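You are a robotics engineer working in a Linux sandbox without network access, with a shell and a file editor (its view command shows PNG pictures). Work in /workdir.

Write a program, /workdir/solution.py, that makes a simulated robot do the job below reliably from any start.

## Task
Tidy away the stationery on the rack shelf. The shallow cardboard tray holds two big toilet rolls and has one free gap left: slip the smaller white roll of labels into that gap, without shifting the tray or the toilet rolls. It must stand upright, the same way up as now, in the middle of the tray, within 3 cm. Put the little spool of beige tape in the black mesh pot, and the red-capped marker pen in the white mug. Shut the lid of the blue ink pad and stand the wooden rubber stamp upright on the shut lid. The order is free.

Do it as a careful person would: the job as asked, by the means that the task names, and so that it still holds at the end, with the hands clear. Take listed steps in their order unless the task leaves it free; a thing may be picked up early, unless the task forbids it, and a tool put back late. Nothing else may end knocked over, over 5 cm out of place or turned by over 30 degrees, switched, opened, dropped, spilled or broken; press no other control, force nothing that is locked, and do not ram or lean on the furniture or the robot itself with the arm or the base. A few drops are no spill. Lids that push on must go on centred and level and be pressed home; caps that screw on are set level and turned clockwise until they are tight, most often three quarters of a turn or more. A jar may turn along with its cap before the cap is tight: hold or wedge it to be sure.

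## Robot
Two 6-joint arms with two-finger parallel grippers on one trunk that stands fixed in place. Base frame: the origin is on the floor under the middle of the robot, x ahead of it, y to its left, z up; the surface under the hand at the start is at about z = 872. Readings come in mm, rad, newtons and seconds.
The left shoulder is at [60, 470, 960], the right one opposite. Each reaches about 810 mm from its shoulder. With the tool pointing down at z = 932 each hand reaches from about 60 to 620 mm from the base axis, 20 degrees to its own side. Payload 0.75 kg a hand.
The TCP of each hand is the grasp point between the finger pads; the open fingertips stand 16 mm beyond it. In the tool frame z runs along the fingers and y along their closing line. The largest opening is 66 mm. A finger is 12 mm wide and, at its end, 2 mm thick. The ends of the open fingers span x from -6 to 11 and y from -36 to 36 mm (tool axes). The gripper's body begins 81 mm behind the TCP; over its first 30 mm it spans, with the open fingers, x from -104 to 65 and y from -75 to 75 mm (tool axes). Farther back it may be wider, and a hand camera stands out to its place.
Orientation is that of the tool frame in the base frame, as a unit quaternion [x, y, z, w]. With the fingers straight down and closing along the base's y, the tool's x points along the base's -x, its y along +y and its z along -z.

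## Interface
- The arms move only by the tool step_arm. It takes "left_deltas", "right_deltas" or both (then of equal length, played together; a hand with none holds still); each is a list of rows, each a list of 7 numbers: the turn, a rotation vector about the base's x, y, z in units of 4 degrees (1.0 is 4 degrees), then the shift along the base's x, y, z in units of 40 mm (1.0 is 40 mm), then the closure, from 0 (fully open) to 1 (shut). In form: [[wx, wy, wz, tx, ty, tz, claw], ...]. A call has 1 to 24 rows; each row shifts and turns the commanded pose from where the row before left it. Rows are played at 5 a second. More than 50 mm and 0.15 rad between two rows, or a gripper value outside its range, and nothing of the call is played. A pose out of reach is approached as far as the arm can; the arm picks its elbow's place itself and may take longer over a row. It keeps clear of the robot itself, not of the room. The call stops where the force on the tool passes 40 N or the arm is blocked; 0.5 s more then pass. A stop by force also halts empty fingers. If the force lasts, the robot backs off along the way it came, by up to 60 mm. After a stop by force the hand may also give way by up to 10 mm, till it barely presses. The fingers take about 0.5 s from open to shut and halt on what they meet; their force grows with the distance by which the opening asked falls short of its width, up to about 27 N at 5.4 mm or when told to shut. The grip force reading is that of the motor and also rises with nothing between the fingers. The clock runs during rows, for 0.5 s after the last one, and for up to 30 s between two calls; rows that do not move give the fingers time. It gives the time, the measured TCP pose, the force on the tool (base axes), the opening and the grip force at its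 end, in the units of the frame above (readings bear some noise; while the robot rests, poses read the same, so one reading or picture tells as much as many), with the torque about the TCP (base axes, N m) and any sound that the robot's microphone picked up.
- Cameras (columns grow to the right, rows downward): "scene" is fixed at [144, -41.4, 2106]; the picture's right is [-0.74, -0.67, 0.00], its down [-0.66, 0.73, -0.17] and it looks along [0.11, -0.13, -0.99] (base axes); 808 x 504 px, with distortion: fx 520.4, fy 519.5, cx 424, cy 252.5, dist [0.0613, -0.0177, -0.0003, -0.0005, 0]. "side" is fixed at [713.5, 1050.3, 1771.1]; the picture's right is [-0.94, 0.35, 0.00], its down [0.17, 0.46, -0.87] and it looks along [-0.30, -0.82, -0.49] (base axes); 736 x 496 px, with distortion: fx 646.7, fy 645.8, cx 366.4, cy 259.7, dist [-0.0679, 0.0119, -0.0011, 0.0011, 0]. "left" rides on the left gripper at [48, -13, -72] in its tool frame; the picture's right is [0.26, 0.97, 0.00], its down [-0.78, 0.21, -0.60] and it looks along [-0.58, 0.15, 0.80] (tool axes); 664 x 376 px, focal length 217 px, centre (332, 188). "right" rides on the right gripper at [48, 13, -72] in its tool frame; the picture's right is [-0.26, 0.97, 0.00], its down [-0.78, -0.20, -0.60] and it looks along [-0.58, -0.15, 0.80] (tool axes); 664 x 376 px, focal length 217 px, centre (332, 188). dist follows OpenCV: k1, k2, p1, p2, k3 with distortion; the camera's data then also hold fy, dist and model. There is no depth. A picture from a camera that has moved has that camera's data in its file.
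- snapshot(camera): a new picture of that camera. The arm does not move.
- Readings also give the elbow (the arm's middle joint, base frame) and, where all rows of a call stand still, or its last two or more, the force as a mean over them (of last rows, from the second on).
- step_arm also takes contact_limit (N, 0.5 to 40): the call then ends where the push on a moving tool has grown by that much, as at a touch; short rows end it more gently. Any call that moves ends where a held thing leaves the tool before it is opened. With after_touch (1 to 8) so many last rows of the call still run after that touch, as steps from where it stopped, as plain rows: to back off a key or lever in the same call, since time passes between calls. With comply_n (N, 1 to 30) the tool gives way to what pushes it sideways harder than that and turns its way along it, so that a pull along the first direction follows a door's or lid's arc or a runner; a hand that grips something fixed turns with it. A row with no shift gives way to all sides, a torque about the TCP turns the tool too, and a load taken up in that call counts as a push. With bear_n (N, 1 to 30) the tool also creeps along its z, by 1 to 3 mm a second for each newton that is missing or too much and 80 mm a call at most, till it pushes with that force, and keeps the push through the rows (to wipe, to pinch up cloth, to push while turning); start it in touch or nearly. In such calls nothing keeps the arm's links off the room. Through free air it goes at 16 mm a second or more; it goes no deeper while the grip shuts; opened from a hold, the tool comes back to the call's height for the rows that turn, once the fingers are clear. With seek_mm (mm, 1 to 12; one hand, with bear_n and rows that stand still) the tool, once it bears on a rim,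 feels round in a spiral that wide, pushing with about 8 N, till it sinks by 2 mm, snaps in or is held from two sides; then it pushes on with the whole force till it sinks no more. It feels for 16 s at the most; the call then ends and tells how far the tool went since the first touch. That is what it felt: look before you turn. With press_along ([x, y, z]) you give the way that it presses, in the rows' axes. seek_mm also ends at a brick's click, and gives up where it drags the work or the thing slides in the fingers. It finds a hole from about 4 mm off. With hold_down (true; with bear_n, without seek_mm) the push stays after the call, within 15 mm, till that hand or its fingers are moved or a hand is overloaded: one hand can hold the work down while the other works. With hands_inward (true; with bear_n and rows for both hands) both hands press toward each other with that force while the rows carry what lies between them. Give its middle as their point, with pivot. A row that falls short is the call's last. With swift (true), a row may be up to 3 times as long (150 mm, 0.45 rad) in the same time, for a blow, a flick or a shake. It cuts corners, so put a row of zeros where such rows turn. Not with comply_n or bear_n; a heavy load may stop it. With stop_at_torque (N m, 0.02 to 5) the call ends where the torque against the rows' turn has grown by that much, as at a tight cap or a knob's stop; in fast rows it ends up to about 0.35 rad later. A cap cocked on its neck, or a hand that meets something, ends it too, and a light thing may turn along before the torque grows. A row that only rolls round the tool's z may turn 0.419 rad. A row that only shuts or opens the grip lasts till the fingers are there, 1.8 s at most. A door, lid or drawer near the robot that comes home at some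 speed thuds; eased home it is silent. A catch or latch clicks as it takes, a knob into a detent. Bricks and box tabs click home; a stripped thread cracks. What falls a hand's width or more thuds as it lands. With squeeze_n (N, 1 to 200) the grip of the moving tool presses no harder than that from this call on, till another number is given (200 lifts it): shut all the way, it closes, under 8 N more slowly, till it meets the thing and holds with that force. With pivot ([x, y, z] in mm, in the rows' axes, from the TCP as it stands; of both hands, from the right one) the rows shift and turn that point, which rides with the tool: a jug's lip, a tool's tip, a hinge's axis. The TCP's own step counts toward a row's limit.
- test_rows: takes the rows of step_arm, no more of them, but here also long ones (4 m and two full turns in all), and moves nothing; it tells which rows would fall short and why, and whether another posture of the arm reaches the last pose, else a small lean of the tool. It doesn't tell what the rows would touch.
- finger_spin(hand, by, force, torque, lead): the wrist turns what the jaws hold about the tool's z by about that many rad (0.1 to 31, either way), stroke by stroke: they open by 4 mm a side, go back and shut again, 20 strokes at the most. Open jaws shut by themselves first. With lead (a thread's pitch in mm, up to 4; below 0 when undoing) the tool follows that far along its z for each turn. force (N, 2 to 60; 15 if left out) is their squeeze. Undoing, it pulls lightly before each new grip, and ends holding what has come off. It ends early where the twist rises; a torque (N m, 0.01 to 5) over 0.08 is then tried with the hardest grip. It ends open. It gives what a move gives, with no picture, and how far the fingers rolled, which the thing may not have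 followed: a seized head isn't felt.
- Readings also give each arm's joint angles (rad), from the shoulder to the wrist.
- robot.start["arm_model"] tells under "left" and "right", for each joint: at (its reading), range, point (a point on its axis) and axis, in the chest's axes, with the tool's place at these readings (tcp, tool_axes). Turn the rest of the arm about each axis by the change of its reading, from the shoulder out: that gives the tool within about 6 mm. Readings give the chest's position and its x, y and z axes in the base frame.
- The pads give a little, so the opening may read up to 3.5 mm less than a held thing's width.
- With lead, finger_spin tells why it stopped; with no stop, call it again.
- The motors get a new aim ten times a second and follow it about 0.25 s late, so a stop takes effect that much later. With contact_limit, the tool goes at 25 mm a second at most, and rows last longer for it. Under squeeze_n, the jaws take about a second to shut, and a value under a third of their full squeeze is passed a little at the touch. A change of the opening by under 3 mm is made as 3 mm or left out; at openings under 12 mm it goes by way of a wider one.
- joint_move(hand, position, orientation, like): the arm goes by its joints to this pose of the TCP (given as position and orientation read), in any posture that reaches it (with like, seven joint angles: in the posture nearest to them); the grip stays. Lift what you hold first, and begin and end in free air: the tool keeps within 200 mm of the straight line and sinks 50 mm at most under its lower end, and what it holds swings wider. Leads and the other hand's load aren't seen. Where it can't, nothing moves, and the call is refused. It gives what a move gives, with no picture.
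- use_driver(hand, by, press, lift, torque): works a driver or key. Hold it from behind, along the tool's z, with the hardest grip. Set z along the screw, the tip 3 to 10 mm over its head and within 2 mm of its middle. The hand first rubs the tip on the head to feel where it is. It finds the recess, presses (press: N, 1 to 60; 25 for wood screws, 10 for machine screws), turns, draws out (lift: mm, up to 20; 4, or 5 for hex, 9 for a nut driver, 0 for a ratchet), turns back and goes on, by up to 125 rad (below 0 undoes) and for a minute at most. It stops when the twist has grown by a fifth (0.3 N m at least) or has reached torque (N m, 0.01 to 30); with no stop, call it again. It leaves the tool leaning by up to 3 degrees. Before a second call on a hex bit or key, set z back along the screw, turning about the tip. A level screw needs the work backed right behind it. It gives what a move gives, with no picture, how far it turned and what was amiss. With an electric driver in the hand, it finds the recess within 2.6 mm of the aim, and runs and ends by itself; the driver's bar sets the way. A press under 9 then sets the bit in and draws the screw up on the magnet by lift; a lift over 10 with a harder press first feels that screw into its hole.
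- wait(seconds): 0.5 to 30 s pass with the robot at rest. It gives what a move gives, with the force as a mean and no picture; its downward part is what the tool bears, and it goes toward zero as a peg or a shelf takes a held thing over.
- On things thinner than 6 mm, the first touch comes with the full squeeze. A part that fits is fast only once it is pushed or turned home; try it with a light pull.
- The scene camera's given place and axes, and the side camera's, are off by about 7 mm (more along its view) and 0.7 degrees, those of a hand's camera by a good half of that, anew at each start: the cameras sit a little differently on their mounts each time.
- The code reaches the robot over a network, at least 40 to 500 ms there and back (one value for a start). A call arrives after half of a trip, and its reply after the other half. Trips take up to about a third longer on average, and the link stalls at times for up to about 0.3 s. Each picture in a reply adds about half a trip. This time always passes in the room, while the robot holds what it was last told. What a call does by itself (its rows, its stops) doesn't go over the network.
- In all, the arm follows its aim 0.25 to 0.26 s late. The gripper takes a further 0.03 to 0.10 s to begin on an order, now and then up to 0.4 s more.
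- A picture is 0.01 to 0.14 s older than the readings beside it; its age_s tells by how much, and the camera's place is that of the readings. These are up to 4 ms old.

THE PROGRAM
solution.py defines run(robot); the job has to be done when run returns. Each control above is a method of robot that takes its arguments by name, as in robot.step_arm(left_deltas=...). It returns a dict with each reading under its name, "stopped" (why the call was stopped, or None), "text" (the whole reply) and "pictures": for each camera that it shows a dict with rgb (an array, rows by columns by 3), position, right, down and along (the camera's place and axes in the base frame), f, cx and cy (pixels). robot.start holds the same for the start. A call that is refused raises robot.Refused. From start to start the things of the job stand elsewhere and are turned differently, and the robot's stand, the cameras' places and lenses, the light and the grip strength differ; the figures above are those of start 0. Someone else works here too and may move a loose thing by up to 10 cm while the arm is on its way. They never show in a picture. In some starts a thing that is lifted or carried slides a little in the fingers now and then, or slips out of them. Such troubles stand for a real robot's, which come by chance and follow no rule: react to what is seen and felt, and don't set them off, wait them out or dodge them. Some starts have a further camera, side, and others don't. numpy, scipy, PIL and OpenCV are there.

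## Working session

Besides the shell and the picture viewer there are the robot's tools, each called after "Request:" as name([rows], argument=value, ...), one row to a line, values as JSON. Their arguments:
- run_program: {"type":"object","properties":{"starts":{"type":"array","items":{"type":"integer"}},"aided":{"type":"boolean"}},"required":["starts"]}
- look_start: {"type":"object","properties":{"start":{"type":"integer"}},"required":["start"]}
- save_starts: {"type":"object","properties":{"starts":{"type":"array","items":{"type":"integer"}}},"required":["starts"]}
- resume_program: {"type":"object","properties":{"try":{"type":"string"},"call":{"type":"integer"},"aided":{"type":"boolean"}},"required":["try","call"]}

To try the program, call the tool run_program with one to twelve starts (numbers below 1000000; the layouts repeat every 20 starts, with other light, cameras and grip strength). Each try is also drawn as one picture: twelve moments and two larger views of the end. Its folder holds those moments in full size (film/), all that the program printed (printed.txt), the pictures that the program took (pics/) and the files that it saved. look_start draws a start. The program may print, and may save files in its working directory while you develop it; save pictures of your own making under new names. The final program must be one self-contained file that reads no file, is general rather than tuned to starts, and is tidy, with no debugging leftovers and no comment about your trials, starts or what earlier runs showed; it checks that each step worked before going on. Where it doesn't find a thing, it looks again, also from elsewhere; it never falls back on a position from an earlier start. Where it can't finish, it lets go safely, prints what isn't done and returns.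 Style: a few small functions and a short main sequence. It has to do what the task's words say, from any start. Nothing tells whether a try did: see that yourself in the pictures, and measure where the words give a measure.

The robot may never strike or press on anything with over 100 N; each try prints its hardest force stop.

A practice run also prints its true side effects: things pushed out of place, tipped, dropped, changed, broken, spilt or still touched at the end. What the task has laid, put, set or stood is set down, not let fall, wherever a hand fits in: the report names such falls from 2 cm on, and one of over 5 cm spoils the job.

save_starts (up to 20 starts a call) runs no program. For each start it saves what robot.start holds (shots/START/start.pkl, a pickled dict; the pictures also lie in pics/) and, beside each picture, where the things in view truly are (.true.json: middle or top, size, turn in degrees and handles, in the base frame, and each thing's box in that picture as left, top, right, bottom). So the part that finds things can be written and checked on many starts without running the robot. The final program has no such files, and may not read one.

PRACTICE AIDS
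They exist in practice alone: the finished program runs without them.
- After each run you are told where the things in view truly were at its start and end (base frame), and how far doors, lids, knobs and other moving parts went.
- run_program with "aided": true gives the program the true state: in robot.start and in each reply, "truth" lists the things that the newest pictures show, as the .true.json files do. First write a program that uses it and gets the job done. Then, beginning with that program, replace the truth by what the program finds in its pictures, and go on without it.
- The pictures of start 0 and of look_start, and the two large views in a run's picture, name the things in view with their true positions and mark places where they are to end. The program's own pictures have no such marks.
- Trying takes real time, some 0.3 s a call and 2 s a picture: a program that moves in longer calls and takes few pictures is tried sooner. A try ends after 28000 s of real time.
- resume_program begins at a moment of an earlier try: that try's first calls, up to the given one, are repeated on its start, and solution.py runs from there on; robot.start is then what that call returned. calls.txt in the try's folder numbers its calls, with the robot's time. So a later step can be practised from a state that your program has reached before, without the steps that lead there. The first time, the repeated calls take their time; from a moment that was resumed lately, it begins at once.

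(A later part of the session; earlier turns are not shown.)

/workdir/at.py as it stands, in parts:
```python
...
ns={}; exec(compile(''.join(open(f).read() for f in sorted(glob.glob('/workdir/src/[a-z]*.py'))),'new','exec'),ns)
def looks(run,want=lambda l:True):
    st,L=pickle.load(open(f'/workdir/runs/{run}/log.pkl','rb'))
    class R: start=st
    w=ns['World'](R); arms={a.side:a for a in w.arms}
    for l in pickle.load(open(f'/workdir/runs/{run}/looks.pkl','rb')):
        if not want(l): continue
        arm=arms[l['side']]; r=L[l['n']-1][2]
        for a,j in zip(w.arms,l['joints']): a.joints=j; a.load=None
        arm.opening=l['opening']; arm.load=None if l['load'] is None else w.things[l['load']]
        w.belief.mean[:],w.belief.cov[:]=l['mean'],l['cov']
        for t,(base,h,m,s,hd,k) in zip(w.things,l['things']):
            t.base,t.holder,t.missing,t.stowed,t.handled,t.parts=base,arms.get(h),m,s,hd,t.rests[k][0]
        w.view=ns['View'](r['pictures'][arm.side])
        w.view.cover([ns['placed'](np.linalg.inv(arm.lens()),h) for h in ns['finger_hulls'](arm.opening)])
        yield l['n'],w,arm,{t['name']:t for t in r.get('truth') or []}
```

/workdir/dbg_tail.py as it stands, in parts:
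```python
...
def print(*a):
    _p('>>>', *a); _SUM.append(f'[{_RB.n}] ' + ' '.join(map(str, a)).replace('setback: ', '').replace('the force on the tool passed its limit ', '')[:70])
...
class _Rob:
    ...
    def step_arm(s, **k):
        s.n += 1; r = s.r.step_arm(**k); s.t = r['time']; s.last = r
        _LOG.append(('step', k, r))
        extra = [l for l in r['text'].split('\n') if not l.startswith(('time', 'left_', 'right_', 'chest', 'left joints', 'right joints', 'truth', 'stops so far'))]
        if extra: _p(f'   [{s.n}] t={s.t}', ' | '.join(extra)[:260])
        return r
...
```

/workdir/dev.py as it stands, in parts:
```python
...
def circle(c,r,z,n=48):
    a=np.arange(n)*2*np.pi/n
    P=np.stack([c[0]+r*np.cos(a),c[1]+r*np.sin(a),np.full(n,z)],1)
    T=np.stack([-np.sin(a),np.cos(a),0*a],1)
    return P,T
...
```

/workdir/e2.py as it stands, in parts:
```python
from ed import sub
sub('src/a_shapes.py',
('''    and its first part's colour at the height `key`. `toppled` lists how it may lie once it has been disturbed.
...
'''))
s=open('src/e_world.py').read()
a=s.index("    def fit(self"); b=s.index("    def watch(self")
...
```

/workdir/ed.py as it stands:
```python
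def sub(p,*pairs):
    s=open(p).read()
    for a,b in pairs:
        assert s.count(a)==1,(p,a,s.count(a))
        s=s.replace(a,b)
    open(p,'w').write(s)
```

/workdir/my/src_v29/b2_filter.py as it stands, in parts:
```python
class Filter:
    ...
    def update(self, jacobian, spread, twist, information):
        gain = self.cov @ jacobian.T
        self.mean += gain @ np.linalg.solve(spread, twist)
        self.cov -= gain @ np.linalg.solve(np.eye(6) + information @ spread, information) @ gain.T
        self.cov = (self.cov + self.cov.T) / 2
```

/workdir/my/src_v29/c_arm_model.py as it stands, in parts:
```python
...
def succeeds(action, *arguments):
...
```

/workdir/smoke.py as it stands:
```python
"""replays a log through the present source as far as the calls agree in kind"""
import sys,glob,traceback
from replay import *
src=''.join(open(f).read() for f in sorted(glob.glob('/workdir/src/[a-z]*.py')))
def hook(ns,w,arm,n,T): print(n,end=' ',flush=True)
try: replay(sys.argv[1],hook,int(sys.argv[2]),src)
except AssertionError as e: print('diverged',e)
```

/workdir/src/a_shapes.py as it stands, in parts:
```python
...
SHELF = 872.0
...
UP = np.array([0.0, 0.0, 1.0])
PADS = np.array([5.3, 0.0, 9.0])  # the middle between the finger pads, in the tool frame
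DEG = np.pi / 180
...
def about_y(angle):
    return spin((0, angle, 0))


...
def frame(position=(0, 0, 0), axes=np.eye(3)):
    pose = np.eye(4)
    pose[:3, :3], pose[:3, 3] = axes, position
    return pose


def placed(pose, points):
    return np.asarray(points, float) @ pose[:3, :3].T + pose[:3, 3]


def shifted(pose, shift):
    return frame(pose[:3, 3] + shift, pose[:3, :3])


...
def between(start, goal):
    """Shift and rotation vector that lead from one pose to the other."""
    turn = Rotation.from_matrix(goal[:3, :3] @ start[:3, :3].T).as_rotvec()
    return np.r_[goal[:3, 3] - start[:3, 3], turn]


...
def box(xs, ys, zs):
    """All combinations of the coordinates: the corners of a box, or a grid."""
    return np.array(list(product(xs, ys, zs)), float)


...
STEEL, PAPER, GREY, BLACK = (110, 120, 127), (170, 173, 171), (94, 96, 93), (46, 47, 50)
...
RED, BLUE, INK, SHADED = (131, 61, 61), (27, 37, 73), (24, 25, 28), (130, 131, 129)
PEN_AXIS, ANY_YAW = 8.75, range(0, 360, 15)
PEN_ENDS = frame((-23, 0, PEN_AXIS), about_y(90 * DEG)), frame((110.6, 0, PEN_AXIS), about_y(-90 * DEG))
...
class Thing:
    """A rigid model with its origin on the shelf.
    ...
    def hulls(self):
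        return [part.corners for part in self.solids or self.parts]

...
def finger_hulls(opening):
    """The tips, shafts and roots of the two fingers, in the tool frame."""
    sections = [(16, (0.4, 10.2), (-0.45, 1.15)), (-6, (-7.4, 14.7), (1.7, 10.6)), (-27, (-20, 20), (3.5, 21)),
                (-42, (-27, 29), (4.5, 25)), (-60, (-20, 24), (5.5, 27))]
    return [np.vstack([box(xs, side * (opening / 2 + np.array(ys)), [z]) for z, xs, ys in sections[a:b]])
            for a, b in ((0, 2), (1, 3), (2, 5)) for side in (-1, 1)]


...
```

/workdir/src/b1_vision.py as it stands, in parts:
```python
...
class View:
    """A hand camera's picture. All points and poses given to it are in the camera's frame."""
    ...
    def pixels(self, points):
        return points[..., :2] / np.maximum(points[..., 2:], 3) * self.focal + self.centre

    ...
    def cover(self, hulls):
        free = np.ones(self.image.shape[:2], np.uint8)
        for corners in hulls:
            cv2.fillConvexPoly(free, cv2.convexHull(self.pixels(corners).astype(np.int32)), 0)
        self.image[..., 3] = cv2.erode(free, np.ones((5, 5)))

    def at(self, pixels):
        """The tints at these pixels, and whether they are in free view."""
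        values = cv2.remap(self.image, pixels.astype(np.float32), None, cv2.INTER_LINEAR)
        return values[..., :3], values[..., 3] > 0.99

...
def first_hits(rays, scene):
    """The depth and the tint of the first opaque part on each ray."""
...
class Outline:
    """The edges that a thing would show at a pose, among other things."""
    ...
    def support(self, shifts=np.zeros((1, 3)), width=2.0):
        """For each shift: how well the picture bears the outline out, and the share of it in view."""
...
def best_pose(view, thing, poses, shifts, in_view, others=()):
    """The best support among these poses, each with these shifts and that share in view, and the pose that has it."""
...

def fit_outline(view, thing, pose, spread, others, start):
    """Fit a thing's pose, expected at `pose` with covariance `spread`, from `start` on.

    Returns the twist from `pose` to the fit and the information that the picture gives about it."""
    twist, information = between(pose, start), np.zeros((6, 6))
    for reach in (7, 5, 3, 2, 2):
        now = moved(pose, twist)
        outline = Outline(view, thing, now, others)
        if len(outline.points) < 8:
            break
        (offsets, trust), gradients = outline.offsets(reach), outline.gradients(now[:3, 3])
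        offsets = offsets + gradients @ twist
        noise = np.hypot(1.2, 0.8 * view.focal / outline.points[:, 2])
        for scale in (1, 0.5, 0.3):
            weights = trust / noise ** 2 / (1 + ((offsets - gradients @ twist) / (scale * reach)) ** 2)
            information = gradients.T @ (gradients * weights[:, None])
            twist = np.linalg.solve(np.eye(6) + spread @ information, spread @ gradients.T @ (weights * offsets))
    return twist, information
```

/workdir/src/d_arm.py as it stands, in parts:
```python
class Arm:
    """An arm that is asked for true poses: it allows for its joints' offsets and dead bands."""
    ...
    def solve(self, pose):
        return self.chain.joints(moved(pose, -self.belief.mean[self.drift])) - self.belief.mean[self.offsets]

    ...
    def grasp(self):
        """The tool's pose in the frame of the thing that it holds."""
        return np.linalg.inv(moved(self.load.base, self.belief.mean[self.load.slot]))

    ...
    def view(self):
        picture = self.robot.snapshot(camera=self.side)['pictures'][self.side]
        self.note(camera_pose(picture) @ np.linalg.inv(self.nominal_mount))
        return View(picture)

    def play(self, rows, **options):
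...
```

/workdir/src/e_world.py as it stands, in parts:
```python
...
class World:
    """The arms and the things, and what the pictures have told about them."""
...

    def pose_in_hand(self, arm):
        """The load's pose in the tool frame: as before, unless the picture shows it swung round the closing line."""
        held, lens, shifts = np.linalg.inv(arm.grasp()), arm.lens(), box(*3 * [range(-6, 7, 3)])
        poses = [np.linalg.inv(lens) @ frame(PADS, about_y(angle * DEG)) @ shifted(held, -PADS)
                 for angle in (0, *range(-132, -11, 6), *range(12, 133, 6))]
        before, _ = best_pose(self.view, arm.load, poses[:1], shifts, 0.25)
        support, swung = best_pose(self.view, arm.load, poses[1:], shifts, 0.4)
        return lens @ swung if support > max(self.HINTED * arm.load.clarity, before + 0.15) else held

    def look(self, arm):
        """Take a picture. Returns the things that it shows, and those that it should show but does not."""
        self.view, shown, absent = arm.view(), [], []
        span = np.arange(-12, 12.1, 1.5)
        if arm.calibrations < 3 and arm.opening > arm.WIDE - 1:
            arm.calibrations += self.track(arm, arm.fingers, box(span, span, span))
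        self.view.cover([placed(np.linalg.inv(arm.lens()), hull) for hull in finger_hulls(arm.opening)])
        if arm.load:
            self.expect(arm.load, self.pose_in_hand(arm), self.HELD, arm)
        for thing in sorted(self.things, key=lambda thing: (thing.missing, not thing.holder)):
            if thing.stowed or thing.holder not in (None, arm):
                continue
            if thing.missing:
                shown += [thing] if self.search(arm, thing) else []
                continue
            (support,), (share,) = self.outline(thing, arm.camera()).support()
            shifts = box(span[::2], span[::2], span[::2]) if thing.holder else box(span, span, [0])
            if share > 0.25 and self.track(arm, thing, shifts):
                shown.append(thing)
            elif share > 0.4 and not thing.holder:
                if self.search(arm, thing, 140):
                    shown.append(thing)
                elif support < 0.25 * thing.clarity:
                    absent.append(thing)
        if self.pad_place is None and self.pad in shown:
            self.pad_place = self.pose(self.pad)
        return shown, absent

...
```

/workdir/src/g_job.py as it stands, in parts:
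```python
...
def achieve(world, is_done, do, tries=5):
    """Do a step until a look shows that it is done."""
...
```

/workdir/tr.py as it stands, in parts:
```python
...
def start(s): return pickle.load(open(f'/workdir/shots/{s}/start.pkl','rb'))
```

View /workdir/my/a.jpg

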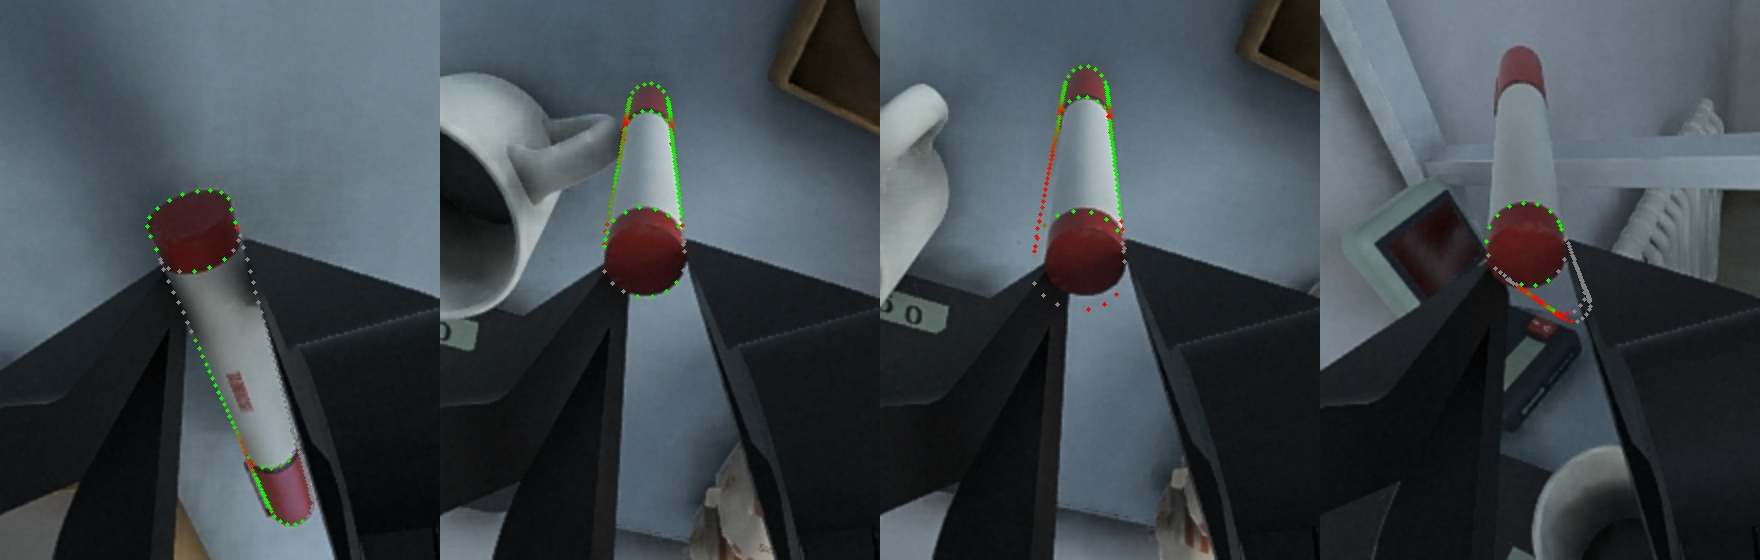

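```bash
cd /workdir && export OMP_NUM_THREADS=1 && cat > sw.py <<'E'
from at import *
import json,cv2,glob,time,copy
globals().update({k:ns[k] for k in 'placed frame Outline UP shifted box View best_pose finger_hulls DEG about_y PADS apart between'.split()})
def scores(w,arm):
    held,lens=np.linalg.inv(arm.grasp()),arm.lens()
    ends=copy.deepcopy(ns['marker_pen']()); ends.parts[1].lined=False
    shifts=box(range(-14,15,2),(-1,1),range(-14,15,2))@lens[:3,:3]
    poses=[np.linalg.inv(lens)@frame(PADS,about_y(a*DEG))@shifted(held,-PADS) for a in (-4,0,4,*range(-132,-11,4),*range(12,133,4))]
    b,_=best_pose(w.view,ends,poses[:3],shifts,.15); s,p=best_pose(w.view,ends,poses[3:],shifts,.5)
    return b,s,np.degrees(between(held,lens@p)[4]),Outline(w.view,ends,poses[1]).support()[1][0],arm.grasp()[0,3]
def pic(run,n):
    j=json.load(open(f'runs/{run}/pics/{n:03d}_right.json')); j['rgb']=cv2.imread(f'runs/{run}/pics/{n:03d}_right.png')[:,:,::-1]; return j
for n,w,arm,T in looks('033_start216',lambda l:l['n']==170): pass
for n in (199,202,206,208,213,216,221,224,226,228):
    w.view=View(pic('030_start216',n)); w.view.cover([placed(np.linalg.inv(arm.lens()),h) for h in finger_hulls(16)])
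    t0=time.time(); print(n,'%.2f %.2f %.0f'%scores(w,arm)[:3],end=' | ')
print(time.time()-t0); R=[]
for run in sorted(glob.glob('runs/02[349]_*')):
    for n,w,arm,T in looks(run[5:],lambda l:l['load']==7):
        R.append((*scores(w,arm),run[5:],n))
import pickle; pickle.dump(R,open('my/sw.pkl','wb'))
print(len(R),'own pct',np.percentile([x[0] for x in R],[2,5,25,50]),'share',np.percentile([x[3] for x in R],[2,5,25,50]))
for x in sorted(R,key=lambda x:x[0]-x[1])[:24]: print('%.2f/%.2f@%.0f sh%.2f x%.0f (%s:%d)'%x)
E
time python sw.py
```

```text
199 0.65 0.46 -128 | 202 0.29 0.65 56 | 206 0.28 0.51 56 | 208 0.28 0.68 56 | 213 0.28 0.55 56 | 216 0.34 0.63 88 | 221 0.31 0.47 -120 | 224 0.31 0.55 -128 | 226 0.30 0.47 -128 | 228 0.28 0.44 92 | 0.3667416572570801
251 own pct [0.32 0.34 0.47 0.52] share [0.11 0.11 0.12 0.61]
0.50/0.92@-120 sh0.76 x89 (029_start201:186)
0.47/0.86@-124 sh0.89 x89 (029_start201:192)
0.32/0.66@-112 sh0.70 x90 (029_start206:209)
0.43/0.77@-116 sh0.61 x-3 (024_start100:209)
0.35/0.67@-112 sh0.70 x90 (029_start206:207)
0.53/0.84@-120 sh0.62 x-2 (024_start100:207)
0.46/0.76@60 sh0.61 x-3 (024_start100:211)
0.31/0.61@-124 sh0.67 x88 (029_start203:192)
0.28/0.58@52 sh0.87 x89 (029_start201:198)
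0.35/0.64@-120 sh0.62 x90 (023_start119:197)
0.56/0.85@64 sh0.66 x89 (024_start106:166)
0.53/0.81@-120 sh0.66 x-2 (024_start100:172)
0.54/0.82@-120 sh0.62 x-2 (024_start100:205)
0.48/0.76@48 sh0.62 x-7 (024_start107:177)
0.51/0.79@-120 sh0.63 x88 (029_start203:183)
0.32/0.58@-124 sh0.57 x91 (024_start114:186)
0.45/0.71@-116 sh0.60 x90 (023_start119:193)
0.30/0.57@-128 sh0.63 x89 (024_start106:175)
0.33/0.60@-116 sh0.62 x89 (024_start110:185)
0.38/0.65@-120 sh0.62 x90 (023_start119:195)
0.50/0.76@48 sh0.64 x-6 (024_start107:167)
0.39/0.64@-112 sh0.67 x88 (029_start203:190)
0.33/0.57@-120 sh0.62 x90 (024_start105:185)
0.37/0.61@52 sh0.87 x89 (029_start201:195)
real	1m37.321s
user	1m31.119s
sys	0m1.973s
```

```bash
cd /workdir && export OMP_NUM_THREADS=1 && cat > sw.py <<'E'
from at import *
import json,cv2,glob,time,copy
from multiprocessing import Pool
globals().update({k:ns[k] for k in 'placed frame Outline UP shifted box View best_pose finger_hulls DEG about_y PADS apart between Thing'.split()})
A=np.arange(-136,137,4)
def scores(w,arm):
    held,lens=np.linalg.inv(arm.grasp()),arm.lens()
    shifts=box(range(-14,15,2),(-1,1),range(-14,15,2))@lens[:3,:3]
    out=[]
    for a in A:
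        pose=np.linalg.inv(lens)@frame(PADS,about_y(a*DEG))@shifted(held,-PADS)
        out.append([Outline(w.view,Thing('p',[p]),pose,[(arm.load,pose)]).support(shifts) for p in arm.load.parts])
    return np.float16(out)
def pic(run,n):
    j=json.load(open(f'runs/{run}/pics/{n:03d}_right.json')); j['rgb']=cv2.imread(f'runs/{run}/pics/{n:03d}_right.png')[:,:,::-1]; return j
def job(run):
    return [(run,n,arm.load.name,arm.grasp()[0,3],scores(w,arm)) for n,w,arm,T in looks(run,lambda l:l['load'] in (6,7,8))]
if __name__=='__main__':
    for n,w,arm,T in looks('033_start216',lambda l:l['n']==170): pass
    R=[]
    for n in (199,202,206,208,213,216,221,224,226,228):
        w.view=View(pic('030_start216',n)); w.view.cover([placed(np.linalg.inv(arm.lens()),h) for h in finger_hulls(16)])
        t0=time.time(); R.append(('TRUE',n,'marker pen',89,scores(w,arm)))
    print(time.time()-t0)
    for r in Pool(4).map(job,[r[5:] for r in sorted(glob.glob('runs/02[349]_*'))]): R+=r
    pickle.dump(R,open('my/sw.pkl','wb'))
E
nproc; time python sw.py
cat > sw3.py <<'E'
import pickle,numpy as np
R=pickle.load(open('my/sw.pkl','rb')); A=np.arange(-136,137,4); own=np.abs(A)<=8
for name,f in (('mean',lambda s:s.mean(1)),('ends',lambda s:np.minimum(s[:,0],s[:,2]))):
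  print('==',name); O={}
  for run,n,k,x,S in R:
    s=f(np.float32(S[:,:,0])).max(1); i=np.argmax(s*~own)
    O.setdefault(k if run!='TRUE' else run,[]).append((s[own].max(),s[i],A[i],x,run,n))
  for k,r in O.items():
    print(k,len(r),np.percentile([x[0] for x in r],[5,25,50]).round(2),' '.join('%.2f/%.2f@%d(x%.0f %s:%d)'%x for x in (r if k=='TRUE' else sorted(r,key=lambda x:x[0]-x[1])[:6])))
E
python sw3.py
```

```text
1
0.7892849445343018
== mean
TRUE 10 [0.26 0.26 0.27] 0.64/0.38@16(x89 TRUE:199) 0.28/0.61@84(x89 TRUE:202) 0.27/0.41@56(x89 TRUE:206) 0.28/0.57@88(x89 TRUE:208) 0.28/0.53@88(x89 TRUE:213) 0.27/0.68@88(x89 TRUE:216) 0.27/0.50@88(x89 TRUE:221) 0.26/0.52@88(x89 TRUE:224) 0.26/0.56@88(x89 TRUE:226) 0.26/0.54@88(x89 TRUE:228)
tape spool 186 [0.37 0.41 0.44] 0.40/0.44@32(x0 029_start206:106) 0.48/0.50@-12(x-2 023_start100:68) 0.28/0.29@112(x4 029_start202:84) 0.49/0.48@-12(x-2 024_start100:70) 0.29/0.27@112(x4 024_start113:68) 0.30/0.28@112(x-1 029_start204:72)
stamp 192 [0.34 0.37 0.41] 0.37/0.36@12(x-5 024_start108:134) 0.43/0.42@12(x3 023_start102:134) 0.46/0.44@12(x-4 024_start108:124) 0.37/0.35@12(x3 029_start206:155) 0.36/0.34@12(x-3 024_start112:126) 0.38/0.36@12(x3 024_start106:122)
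marker pen 251 [0.26 0.35 0.4 ] 0.28/0.47@60(x-3 024_start100:209) 0.32/0.48@60(x-3 024_start100:211) 0.36/0.51@48(x-6 024_start107:167) 0.25/0.38@-108(x104 023_start100:182) 0.26/0.38@-108(x104 023_start100:186) 0.26/0.38@-108(x104 023_start100:198)
== ends
TRUE 10 [0. 0. 0.] 0.59/0.35@-104(x89 TRUE:199) 0.14/0.56@56(x89 TRUE:202) 0.00/0.41@56(x89 TRUE:206) 0.04/0.63@56(x89 TRUE:208) 0.01/0.43@56(x89 TRUE:213) 0.00/0.56@88(x89 TRUE:216) 0.00/0.41@-136(x89 TRUE:221) 0.00/0.34@88(x89 TRUE:224) 0.00/0.38@-128(x89 TRUE:226) 0.00/0.33@60(x89 TRUE:228)
tape spool 186 [0.1  0.14 0.2 ] 0.13/0.43@40(x1 024_start107:72) 0.06/0.36@120(x-0 029_start209:77) 0.13/0.42@40(x1 024_start107:70) 0.05/0.32@120(x-0 029_start209:80) 0.11/0.36@108(x-1 023_start118:69) 0.15/0.39@108(x-2 023_start100:68)
stamp 192 [0.   0.06 0.12] 0.13/0.32@52(x-4 024_start113:135) 0.00/0.18@96(x3 024_start100:136) 0.00/0.18@88(x2 023_start100:132) 0.00/0.16@96(x7 024_start113:177) 0.00/0.16@108(x1 023_start116:131) 0.09/0.23@44(x-4 024_start108:121)
marker pen 251 [0.   0.04 0.19] 0.07/0.68@48(x-7 024_start107:175) 0.08/0.68@48(x-7 024_start107:177) 0.03/0.63@-108(x103 023_start100:203) 0.03/0.63@-108(x104 023_start100:191) 0.03/0.61@60(x-3 024_start100:211) 0.04/0.61@-108(x103 023_start100:216)
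real	4m44.239s
user	8m33.498s
sys	0m3.469s
```

```bash
cd /workdir && export OMP_NUM_THREADS=1 && cat > sw4.py <<'E'
from at import *
import cv2
globals().update({k:ns[k] for k in 'placed frame Outline UP shifted box View best_pose finger_hulls DEG about_y PADS apart between Thing'.split()})
ims=[]
for run,ns_ in (('024_start100',(207,211)),('024_start107',(167,177)),('023_start100',(182,203)),('029_start201',(186,198))):
    st,L=pickle.load(open(f'runs/{run}/log.pkl','rb'))
    for n,w,arm,T in looks(run,lambda l:l['n'] in ns_):
        im=L[n-1][2]['pictures'][arm.side]['rgb'][:,:,::-1].copy()
        o=Outline(w.view,arm.load,np.linalg.inv(arm.lens())@np.linalg.inv(arm.grasp()))
        im=cv2.resize(im[30:376,220:440],None,fx=1.5,fy=1.5)
        for px in w.view.pixels(o.points): cv2.circle(im,tuple(((px-(220,30))*1.5+.5).astype(int).tolist()),1,(0,255,0),-1)
        cv2.putText(im,f'{run[2:]} {n}',(4,20),0,.6,(0,255,255),2); ims.append(im)
cv2.imwrite('my/a.jpg',np.vstack([np.hstack(ims[:4]),np.hstack(ims[4:])]))
E
python sw4.py
```

```text
(no output)
```

View /workdir/my/a.jpg

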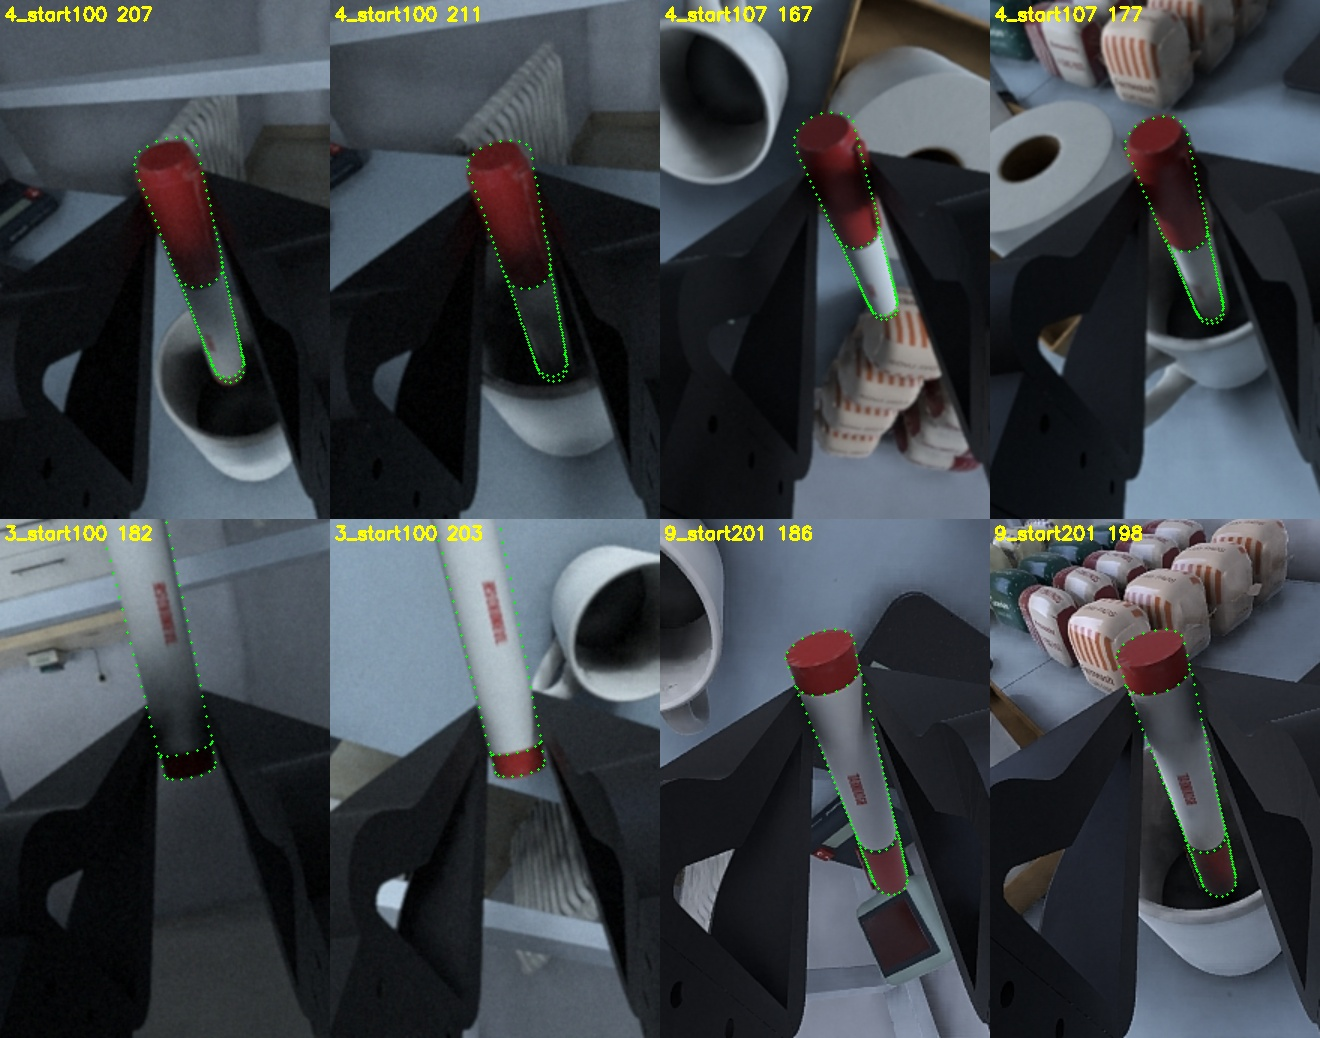

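```bash
cd /workdir && export OMP_NUM_THREADS=1 && cat > sw.py <<'E'
from at import *
import json,cv2,glob,time,copy
globals().update({k:ns[k] for k in 'placed frame Outline UP shifted box View best_pose finger_hulls DEG about_y PADS apart between Thing first_hits tint STEEL'.split()})
A=np.arange(-136,137,4)
def redness(view,thing,pose,shifts):
    rays=view.rays(box(range(240,420,3),range(0,376,3),[0])[:,:2])
    depth,tints=first_hits(rays,[(thing,pose)]); hit=depth<999
    if not hit.any(): return np.zeros((2,len(shifts)))
    points=rays[hit]*depth[hit,None]
    seen,free=view.at(view.pixels(points+shifts[:,None]))
    red,expected=seen[...,2]>0.25,tints[hit,2]>0.25
    wgt=free*(3*depth[hit]/view.focal)**2
    return (wgt*(red&expected)).sum(1),(wgt*(red!=expected)).sum(1)
def scores(w,arm):
    held,lens=np.linalg.inv(arm.grasp()),arm.lens()
    shifts=box(range(-12,13,2),(-1,1),range(-12,13,2))@lens[:3,:3]
    global RAYS
    P=[frame(PADS,about_y(a*DEG))@shifted(held,-PADS) for a in A]
    down=[(lambda v:v[2]/np.linalg.norm(v))(placed(p,(44,0,8.75))-PADS) for p in P]
    return np.float32([redness(w.view,arm.load,np.linalg.inv(lens)@p,shifts) for p in P]),np.array(down)
def pic(run,n):
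    j=json.load(open(f'runs/{run}/pics/{n:03d}_right.json')); j['rgb']=cv2.imread(f'runs/{run}/pics/{n:03d}_right.png')[:,:,::-1]; return j
def job(run):
    return [(run,n,arm.grasp()[0,3],*scores(w,arm)) for n,w,arm,T in looks(run,lambda l:l['load']==7)]
if __name__=='__main__':
    for n,w,arm,T in looks('033_start216',lambda l:l['n']==170): pass
    R=[]
    for n in (199,202,206,208,213,216,221,224,226,228):
        w.view=View(pic('030_start216',n)); w.view.cover([placed(np.linalg.inv(arm.lens()),h) for h in finger_hulls(16)])
        t0=time.time(); R.append(('TRUE',n,89,*scores(w,arm)))
    print(time.time()-t0)
    for r in sorted(glob.glob('runs/02[349]_*')): R+=job(r[5:])
    pickle.dump(R,open('my/sw.pkl','wb'))
E
sed -i 's/    rays=view.rays(box(range(240,420,3),range(0,376,3),\[0\])\[:,:2\])/    rays=view.rays(GRID)/; s/^A=np.arange(-136,137,4)/A=np.arange(-136,137,4); GRID=box(range(240,420,3),range(0,376,3),[0])[:,:2]/' sw.py
cat > sw3.py <<'E'
import pickle,numpy as np
R=pickle.load(open('my/sw.pkl','rb')); A=np.arange(-136,137,4); own=np.abs(A)<=8
for k in (1,2):
  O={}
  for run,n,x,S,down in R:
    s=(S[:,0]-k*S[:,1]).max(1); ok=~own&(down>min(down[34],.6)); i=np.argmax(np.where(ok,s,-1e9))
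    O.setdefault(run=='TRUE',[]).append((s[own].max(),s[i],A[i],x,run[2:],n))
  for t,r in O.items():
    print(k,t,len(r),np.percentile([x[0] for x in r],[5,25,50]).round(0),' '.join('%.0f/%.0f@%d(x%.0f %s:%d)'%x for x in (r if t else sorted(r,key=lambda x:x[0]-x[1])[:8])))
E
time python sw.py; python sw3.py
```

```text
Still running in the background as job /tmp/bash_jobs.1000/300e1428a938 (pid 9438).
```

```bash
cat /tmp/bash_jobs.1000/300e1428a938/stdout /tmp/bash_jobs.1000/300e1428a938/stderr
```

```text
2.5761096477508545
1 True 10 [-49. -46. -38.] 337/158@48(x89 UE:199) -38/202@84(x89 UE:202) -41/157@48(x89 UE:206) -38/169@88(x89 UE:208) -48/241@88(x89 UE:213) -28/254@88(x89 UE:216) -50/188@88(x89 UE:221) -47/204@88(x89 UE:224) -31/184@88(x89 UE:226) -31/200@88(x89 UE:228)
1 False 251 [ 66.  86. 351.] -86/161@48(x88 9_start203:192) -61/168@48(x89 4_start110:185) -49/163@44(x90 3_start119:197) -78/123@96(x72 4_start112:175) -26/158@40(x88 3_start116:186) 22/165@44(x91 4_start114:186) 108/165@48(x90 9_start208:200) 116/166@32(x74 9_start207:213)
2 True 10 [-268. -256. -242.] 266/144@44(x89 UE:199) -242/159@48(x89 UE:202) -246/152@48(x89 UE:206) -242/155@48(x89 UE:208) -259/160@44(x89 UE:213) -227/163@88(x89 UE:216) -270/157@44(x89 UE:221) -265/161@44(x89 UE:224) -232/165@44(x89 UE:226) -232/165@44(x89 UE:228)
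2 False 251 [ 23.  73. 295.] -352/148@48(x88 9_start203:192) -296/161@48(x89 4_start110:185) -270/155@48(x90 3_start119:197) -358/7@40(x72 4_start112:175) -218/141@40(x88 3_start116:186) -130/162@44(x91 4_start114:186) -27/161@48(x90 9_start205:201) -5/166@44(x90 3_start118:188)

real	12m31.866s
user	11m2.679s
sys	0m24.421s
```

```bash
cd /workdir && export OMP_NUM_THREADS=1 && sed -i "s/^for run,ns_ in .*/for run,ns_ in (('029_start203',(190,192)),('024_start110',(185,)),('023_start119',(197,)),('024_start112',(175,)),('023_start116',(186,)),('029_start207',(213,))):/" sw4.py && sed -i "s/^cv2.imwrite/ims.append(cv2.resize(cv2.imread('runs\/030_start216\/pics\/206_right.png')[30:376,220:440],None,fx=1.5,fy=1.5))\ncv2.imwrite/" sw4.py && python sw4.py
```

```text
(no output)
```

View /workdir/my/a.jpg

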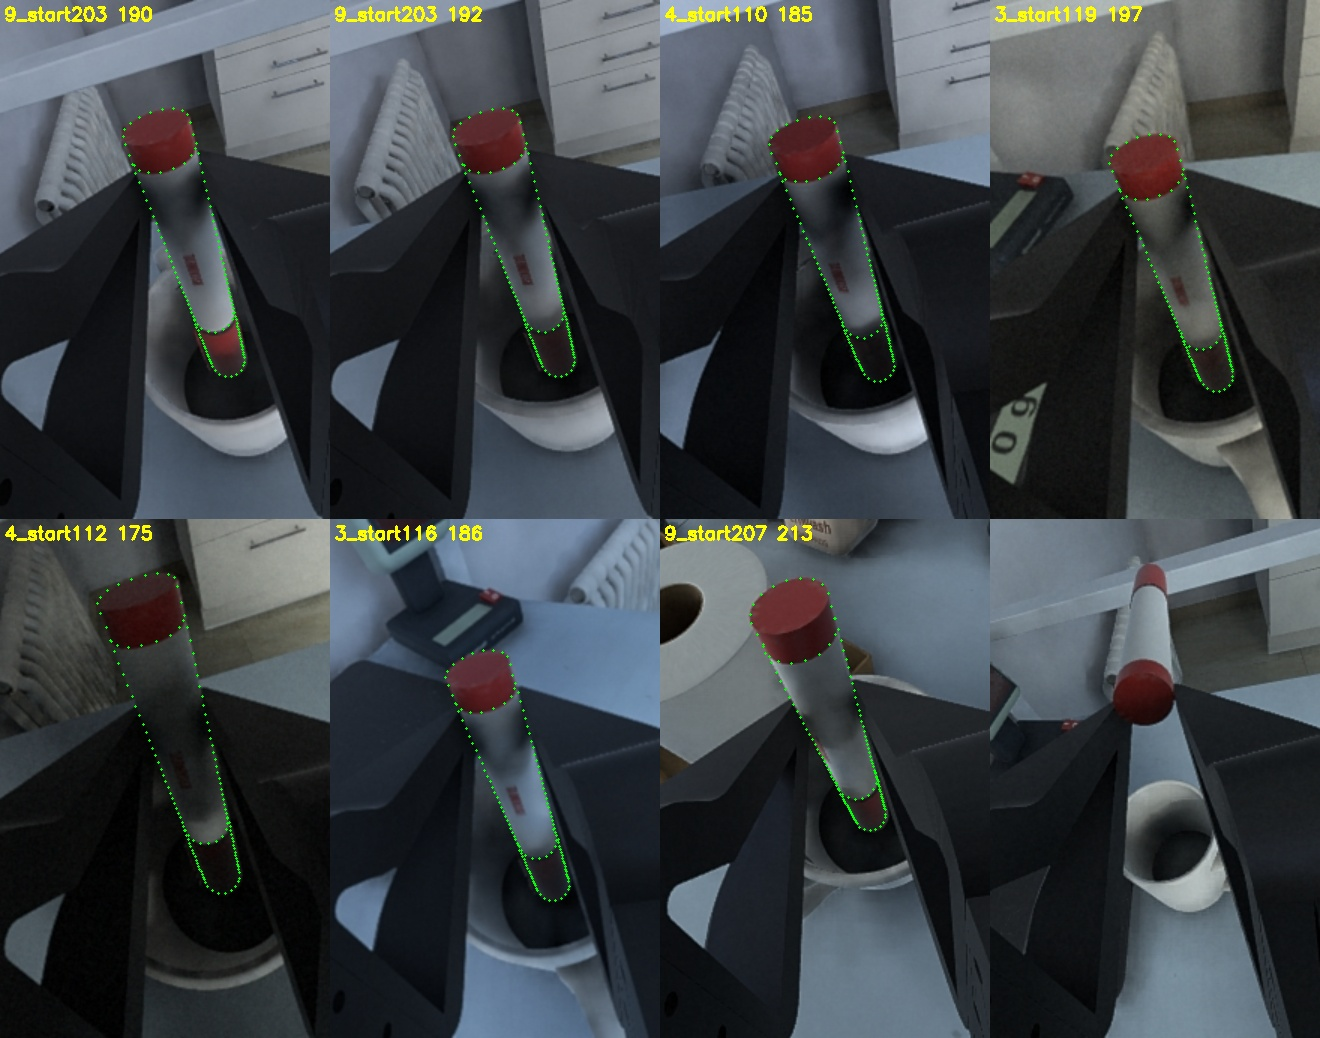

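```bash
cd /workdir && export OMP_NUM_THREADS=1 && python - <<'E'
from ed import sub
sub('src/b1_vision.py',
('''def fit_outline(view''','''def red_shown(view, thing, pose, shifts):
    """For each shift: how many square mm of a thing's red parts are red in the picture, less some for the rest."""
    pixels = view.pixels(placed(pose, np.vstack(thing.hulls()))).clip(0, view.image.shape[1::-1])
    (left, top), (right, bottom) = pixels.min(0), pixels.max(0) + 1
    rays = view.rays(np.mgrid[left:right:2, top:bottom:2].reshape(2, -1).T)
    depth, tints = first_hits(rays, [(thing, pose)])
    points = (rays * depth[:, None])[tints[:, 2] > REDDISH]
    if not len(points):
        return np.zeros(len(shifts))
    seen, free = view.at(view.pixels(points + shifts[:, None]))
    return (free * np.where(seen[..., 2] > REDDISH, 1, -0.6)) @ (2 * points[:, 2] / view.focal) ** 2


def fit_outline(view'''))
sub('src/a_shapes.py',("PEN_AXIS, ANY_YAW = 8.75, range(0, 360, 15)","REDDISH, PEN_AXIS, ANY_YAW = 0.25, 8.75, range(0, 360, 15)"))
s=open('src/e_world.py').read()
a=s.index('    def pose_in_hand'); b=s.index('    def look(self, arm)')
s=s[:a]+'''    def pose_in_hand(self, arm):
        """The load's pose in the tool frame. The pen, held by one end, may have swung down in the fingers;
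        its red ends tell, as long as it is carried high in the light."""
        held, lens = np.linalg.inv(arm.grasp()), arm.lens()
        if arm.load is not self.pen or min((self.pose(self.pen) @ end)[2, 3] for end in PEN_ENDS) < SHELF + 100:
            return held
        x, _, z = placed(held, self.pen.parts[1].centre) - PADS
        now, shifts, rated = np.arctan2(x, z) / DEG, box(range(-12, 13, 3), (-1, 1), range(-12, 13, 3)), []
        for swing in np.arange(min(-50 - now, -6), max(50 - now, 6), 3):
            pose = frame(PADS, about_y(swing * DEG)) @ shifted(held, -PADS)
            scores = red_shown(self.view, self.pen, np.linalg.inv(lens) @ pose, shifts @ lens[:3, :3])
            rated.append((scores.max() + 40, held) if abs(swing) < 7 else
                         (scores.max(), shifted(pose, shifts[scores.argmax()])))
        return max(rated, key=lambda item: item[0])[1]

'''+s[b:]
open('src/e_world.py','w').write(s)
E
cat > sw.py <<'E'
from at import *
import json,cv2,glob,time,copy
globals().update({k:ns[k] for k in 'placed frame Outline UP shifted box View best_pose finger_hulls DEG about_y PADS apart between Thing first_hits tint STEEL'.split()})
rs=ns['red_shown']; LOG=[]
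def spy(v,t,p,s):
    r=rs(v,t,p,s); LOG.append((r.max(),p)); return r
ns['red_shown']=spy
def scores(w,arm):
    LOG.clear(); held=np.linalg.inv(arm.grasp()); q=w.pose_in_hand(arm)
    if not LOG: return None
    s=np.array([l[0] for l in LOG]); a=np.array([between(held,arm.lens()@l[1])[4]/DEG for l in LOG]); own=np.abs(a)<7
    i=np.argmax(np.where(own,-1e9,s))
    return s[own].max(),s[i],a[i],between(held,q)[4]/DEG
def pic(run,n):
    j=json.load(open(f'runs/{run}/pics/{n:03d}_right.json')); j['rgb']=cv2.imread(f'runs/{run}/pics/{n:03d}_right.png')[:,:,::-1]; return j
for n,w,arm,T in looks('033_start216',lambda l:l['n']==170): pass
arm.joints=arm.solve(frame((400,-300,1200),ns['tool_axes'](0)))
for n in (199,202,206,208,213,216,221,224,226,228):
    w.view=View(pic('030_start216',n)); w.view.cover([placed(np.linalg.inv(arm.lens()),h) for h in finger_hulls(16)])
    t0=time.time(); print(n,'%.0f/%.0f@%.0f>%.0f'%scores(w,arm),end=' | ')
print(time.time()-t0); R=[]
for run in sorted(glob.glob('runs/02[349]_*'))+sorted(glob.glob('runs/033*')):
    for n,w,arm,T in looks(run[5:],lambda l:l['load']==7):
        s=scores(w,arm)
        if s: R.append((*s,arm.grasp()[0,3],run[7:],n))
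print(len(R),np.percentile([x[0] for x in R],[2,5,25,50]))
for x in sorted(R,key=lambda x:x[0]-x[1])[:12]: print('%.0f/%.0f@%.0f>%.0f x%.0f (%s:%d)'%x)
E
time python sw.py
```

```text
199 367/211@9>0 | 202 35/223@84>84 | 206 33/173@84>84 | 208 36/253@87>87 | 213 37/249@90>90 | 216 43/306@90>90 | 221 40/274@90>90 | 224 40/285@90>90 | 226 40/273@90>90 | 228 40/287@90>90 | 0.29555630683898926
90 [ 85.1   90.89  99.79 398.03]
101/103@-8>0 x103 (3_start100:216)
101/103@-10>0 x103 (3_start100:203)
99/100@-10>0 x106 (3_start100:293)
98/99@-10>0 x106 (3_start100:290)
99/100@-9>0 x105 (3_start100:356)
98/99@-10>0 x105 (3_start100:278)
100/100@-10>0 x105 (3_start100:281)
99/99@-9>0 x105 (3_start100:257)
85/86@-8>0 x103 (3_start100:219)
99/99@-11>0 x105 (3_start100:269)
97/97@-12>0 x104 (3_start100:191)
92/92@-9>0 x105 (3_start100:340)
real	0m51.872s
user	0m45.743s
sys	0m2.627s
```

```bash
cd /workdir; cat my/mode_drop.py; cat dbg_tail.py; cat build.sh
```

```text
def mode(rb):
    """lets go once of each thing at a random moment of its carry"""
    import zlib
    rng = np.random.default_rng(zlib.crc32(rb.start['pictures']['right']['rgb'].tobytes()))
    budget = {}; play = Arm.play
    def dropping(s, rows, **k):
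        if s.load and s.closure == 1:
            left = budget.setdefault(s.load.name, int(rng.uniform(4, 62)))
            if 0 < left <= len(rows):
                budget[s.load.name] = -1; name = s.load.name
                play(s, rows[:left], **k); print('DROP', name[:5], s.pose()[:3,3].round())
                rb.step_arm(**{s.side + '_deltas': 3 * [[0]*6 + [1 - (s.opening + 9) / 66]]})
                rb.step_arm(**{s.side + '_deltas': 3 * [[.0,0,0,0,0,.25] + [1 - (s.opening + 9) / 66]]})
                return play(s, 2 * [[0]*6 + [1]])
            budget[s.load.name] -= len(rows)
        play(s, rows, **k)
    Arm.play = dropping
    _run(rb)


# ======================= development only =======================
import pickle as _pk, time as _tm, builtins as _bi
np.set_printoptions(precision=1, suppress=True, linewidth=220)
_LOG, _FOCUS, _SUM, _LOOKS = [], [], [], []
_F = open('dbg.txt', 'w')
def _p(*a): _bi.print(*a, file=_F, flush=True)
def print(*a):
    _p('>>>', *a); _SUM.append(f'[{_RB.n}] ' + ' '.join(map(str, a)).replace('setback: ', '').replace('the force on the tool passed its limit ', '')[:70])
_NAMES = {'label roll': 'label roll', 'tape spool': 'tape roll on its spool', 'mesh pot': 'pen pot', 'mug': 'mug', 'marker pen': 'marker pen', 'stamp': 'rubber stamp', 'ink pad': 'ink pad', 'toilet roll': 'toilet roll'}
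class _Rob:
    def __init__(s, r): s.r = r; s.start = r.start; s.Refused = r.Refused; s.n = 0; s.truth = None; s.t = 0
    def step_arm(s, **k):
        s.n += 1; r = s.r.step_arm(**k); s.t = r['time']; s.last = r
        _LOG.append(('step', k, r))
        extra = [l for l in r['text'].split('\n') if not l.startswith(('time', 'left_', 'right_', 'chest', 'left joints', 'right joints', 'truth', 'stops so far'))]
        if extra: _p(f'   [{s.n}] t={s.t}', ' | '.join(extra)[:260])
        return r
    def snapshot(s, camera):
        s.n += 1; r = s.r.snapshot(camera=camera); s.truth = r.get('truth'); s.pic = r['pictures'][camera]
        _LOG.append(('snap', camera, r)); return r
def _overlay(w, arm, shown):
    im = np.ascontiguousarray(arm.robot.pic['rgb'][:, :, ::-1]); v = w.view
    for t, p in w.scene((), arm.camera()):
        o = Outline(v, t, p, w.scene([t], arm.camera()))
        if len(o.points):
            for u in v.pixels(o.points):
                if abs(u).max() < 3000: cv2.circle(im, tuple(np.round(u).astype(int)), 0, (0, 255, 0) if t in shown else (0, 0, 255), -1)
    cv2.putText(im, str(arm.robot.n), (4, 370), 0, .7, (0, 255, 255), 2)
    cv2.imwrite(f'ov_{arm.robot.n:03d}.jpg', im, [cv2.IMWRITE_JPEG_QUALITY, 92])
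_look = World.look
def look(w, arm):
    t0 = _tm.time(); shown, absent = _look(w, arm); rb = arm.robot; out = []
    for t in shown + absent:
        sup, sh = w.outline(t, arm.camera()).support()
        out.append(f"{'' if t in shown else '!'}{t.name[:4]} {sup[0]:.2f}/{sh[0]:.1f}".replace('0.', '.') + (f'@{lid_angle(w)}' if t is w.pad else ''))
    _p(f'[{rb.n}] {arm.side[0]}{arm.calibrations} {arm.pose()[:3,3].round()} w{arm.opening:.0f} {_tm.time()-t0:.0f}s:', ' '.join(out))
    out = []
    for t in _FOCUS if rb.truth else ():
        c = [x for x in rb.truth if x['name'] == _NAMES[t.name]]
        if c and t.base is not None:
            P = w.pose(t); mid = placed(P, {'marker pen': (43.8, 0, 9), 'stamp': (0, 0, 39), 'tape spool': (0, 0, 21), 'label roll': (0, 0, 26), 'mesh pot': (0, 0, 49), 'mug': (0, 0, 47), 'ink pad': (0, 0, 7), 'toilet roll': (0, 0, 53)}[t.name])
            c = min(c, key=lambda x: np.linalg.norm(x['centre'] - mid)); ce = np.array(c['centre'])
            if t.name == 'mug': ce = ce - about_z(c['yaw'] * DEG)[:, 0] * 19
            out.append(f"{t.name[:4]} {ce.round()} tilt {c.get('tilt')}/{np.degrees(np.arccos(min(P[2,2],1))):.0f} err {mid-ce}")
    if out: _p('        T', ' | '.join(out))
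    _LOOKS.append(dict(n=rb.n,side=arm.side,joints=[a.joints.copy() for a in w.arms],opening=arm.opening,load=arm.load and w.things.index(arm.load),mean=w.belief.mean.copy(),cov=w.belief.cov.copy(),
      things=[(t.base,t.holder and t.holder.side,t.missing,t.stowed,t.handled,[r[0] is t.parts for r in t.rests].index(True)) for t in w.things]))
    _overlay(w, arm, shown); return shown, absent
World.look = look
_choose = Errand.choose
def choose(s):
    _FOCUS[:] = [s.thing, s.target]; t0 = _tm.time(); arm, g, v = _choose(s); P = s.world.pose(s.thing) @ g
    _p(f'== {s.thing.name}: {arm.side} tool z {(P[:3,2]*100).round()} q {np.degrees(arm.solve(P)).round()} ({_tm.time()-t0:.0f}s)'); return arm, g, v
Errand.choose = choose
_min = minimise
def minimise(c, b, *a):
    f, x = _min(c, b, *a); _p(f'      plan {f:.1f}', x.round(2).tolist()); return f, x
_grip = Arm.grip
def grip(s, o, **k):
    _grip(s, o, **k); _p(f"   [{s.robot.n}] grip {o} -> {s.opening}")
Arm.grip = grip
_settle = Arm.settle
def settle(s, g, *a):
    n = s.robot.n; _settle(s, g, *a); _p(f"   [{s.robot.n}] settle x{s.robot.n-n} err {between(s.chain.within_reach(g), s.pose())[:3]} F{np.round(s.robot.last[s.side+'_wrist_force'])}")
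Arm.settle = settle
_area = View.area
def area(s, c, col):
    a = _area(s, c, col); _p(f'      area {a:.0f}'); return a
View.area = area
_run = run
def _mode(rb):
    import os
    if not os.path.exists('/workdir/my/mode.py'): return _run(rb)
    exec(open('/workdir/my/mode.py').read(), globals()); mode(rb)
def run(robot):
    global _RB
    _RB = _Rob(robot); t0 = _tm.time()
    try: _mode(_RB)
    finally:
        _bi.print('; '.join(_SUM)[-700:], '| real', round(_tm.time() - t0))
        _pk.dump((robot.start, _LOG), open('log.pkl', 'wb')); _pk.dump(_LOOKS, open('looks.pkl', 'wb'))
#!/bin/bash
# build.sh -> final solution.py ; build.sh dbg -> with the development tail
cd /workdir
cat src/[a-z]*.py > solution.py
[ "$1" = dbg ] && cat dbg_tail.py >> solution.py
python -m py_compile solution.py && wc -l solution.py
```

```bash
cd /workdir && export OMP_NUM_THREADS=1 && cat > my/mode_swing.py <<'E'
def mode(rb):
    """pen step only; the grip is eased once during the carry so that the pen swings"""
    import zlib
    rng = np.random.default_rng(zlib.crc32(rb.start['pictures']['right']['rgb'].tobytes()))
    budget = {}; play = Arm.play
    def easing(s, rows, **k):
        if s.load and s.closure == 1:
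            left = budget.setdefault(s.load.name, int(rng.uniform(8, 40)))
            if 0 < left <= len(rows):
                budget[s.load.name] = -1
                play(s, rows[:left], **k)
                r = rb.step_arm(**{s.side + '_deltas': 4 * [[0]*6 + [1]]}, squeeze_n=1)
                print('EASE', s.pose()[:3,3].round(), r[s.side + '_grip_width'], r[s.side + '_finger_force'])
                rb.step_arm(**{s.side + '_deltas': 3 * [[0]*6 + [1]]}, squeeze_n=200)
                return play(s, rows[left:] + [[0]*6 + [1]])
            budget[s.load.name] -= len(rows)
        play(s, rows, **k)
    Arm.play = easing
    pih = World.pose_in_hand
    def spy(w, arm):
        q = pih(w, arm); a = between(np.linalg.inv(arm.grasp()), q)[4] / DEG
        if abs(a) > 1: print(f'SWUNG {a:.0f}')
        return q
    World.pose_in_hand = spy
    world = World(rb); succeeds(world.sweep, world.things)
    print(achieve(world, pen_is_in_mug, put_pen_in_mug))
E
cp my/mode_swing.py my/mode.py; ./build.sh dbg; python smoke.py 029_start201 40 2>&1 | tail -3
```

```text
1456 solution.py
2 4 6 8 10 12 15 18 20 22 24 27 30 34 37 
```

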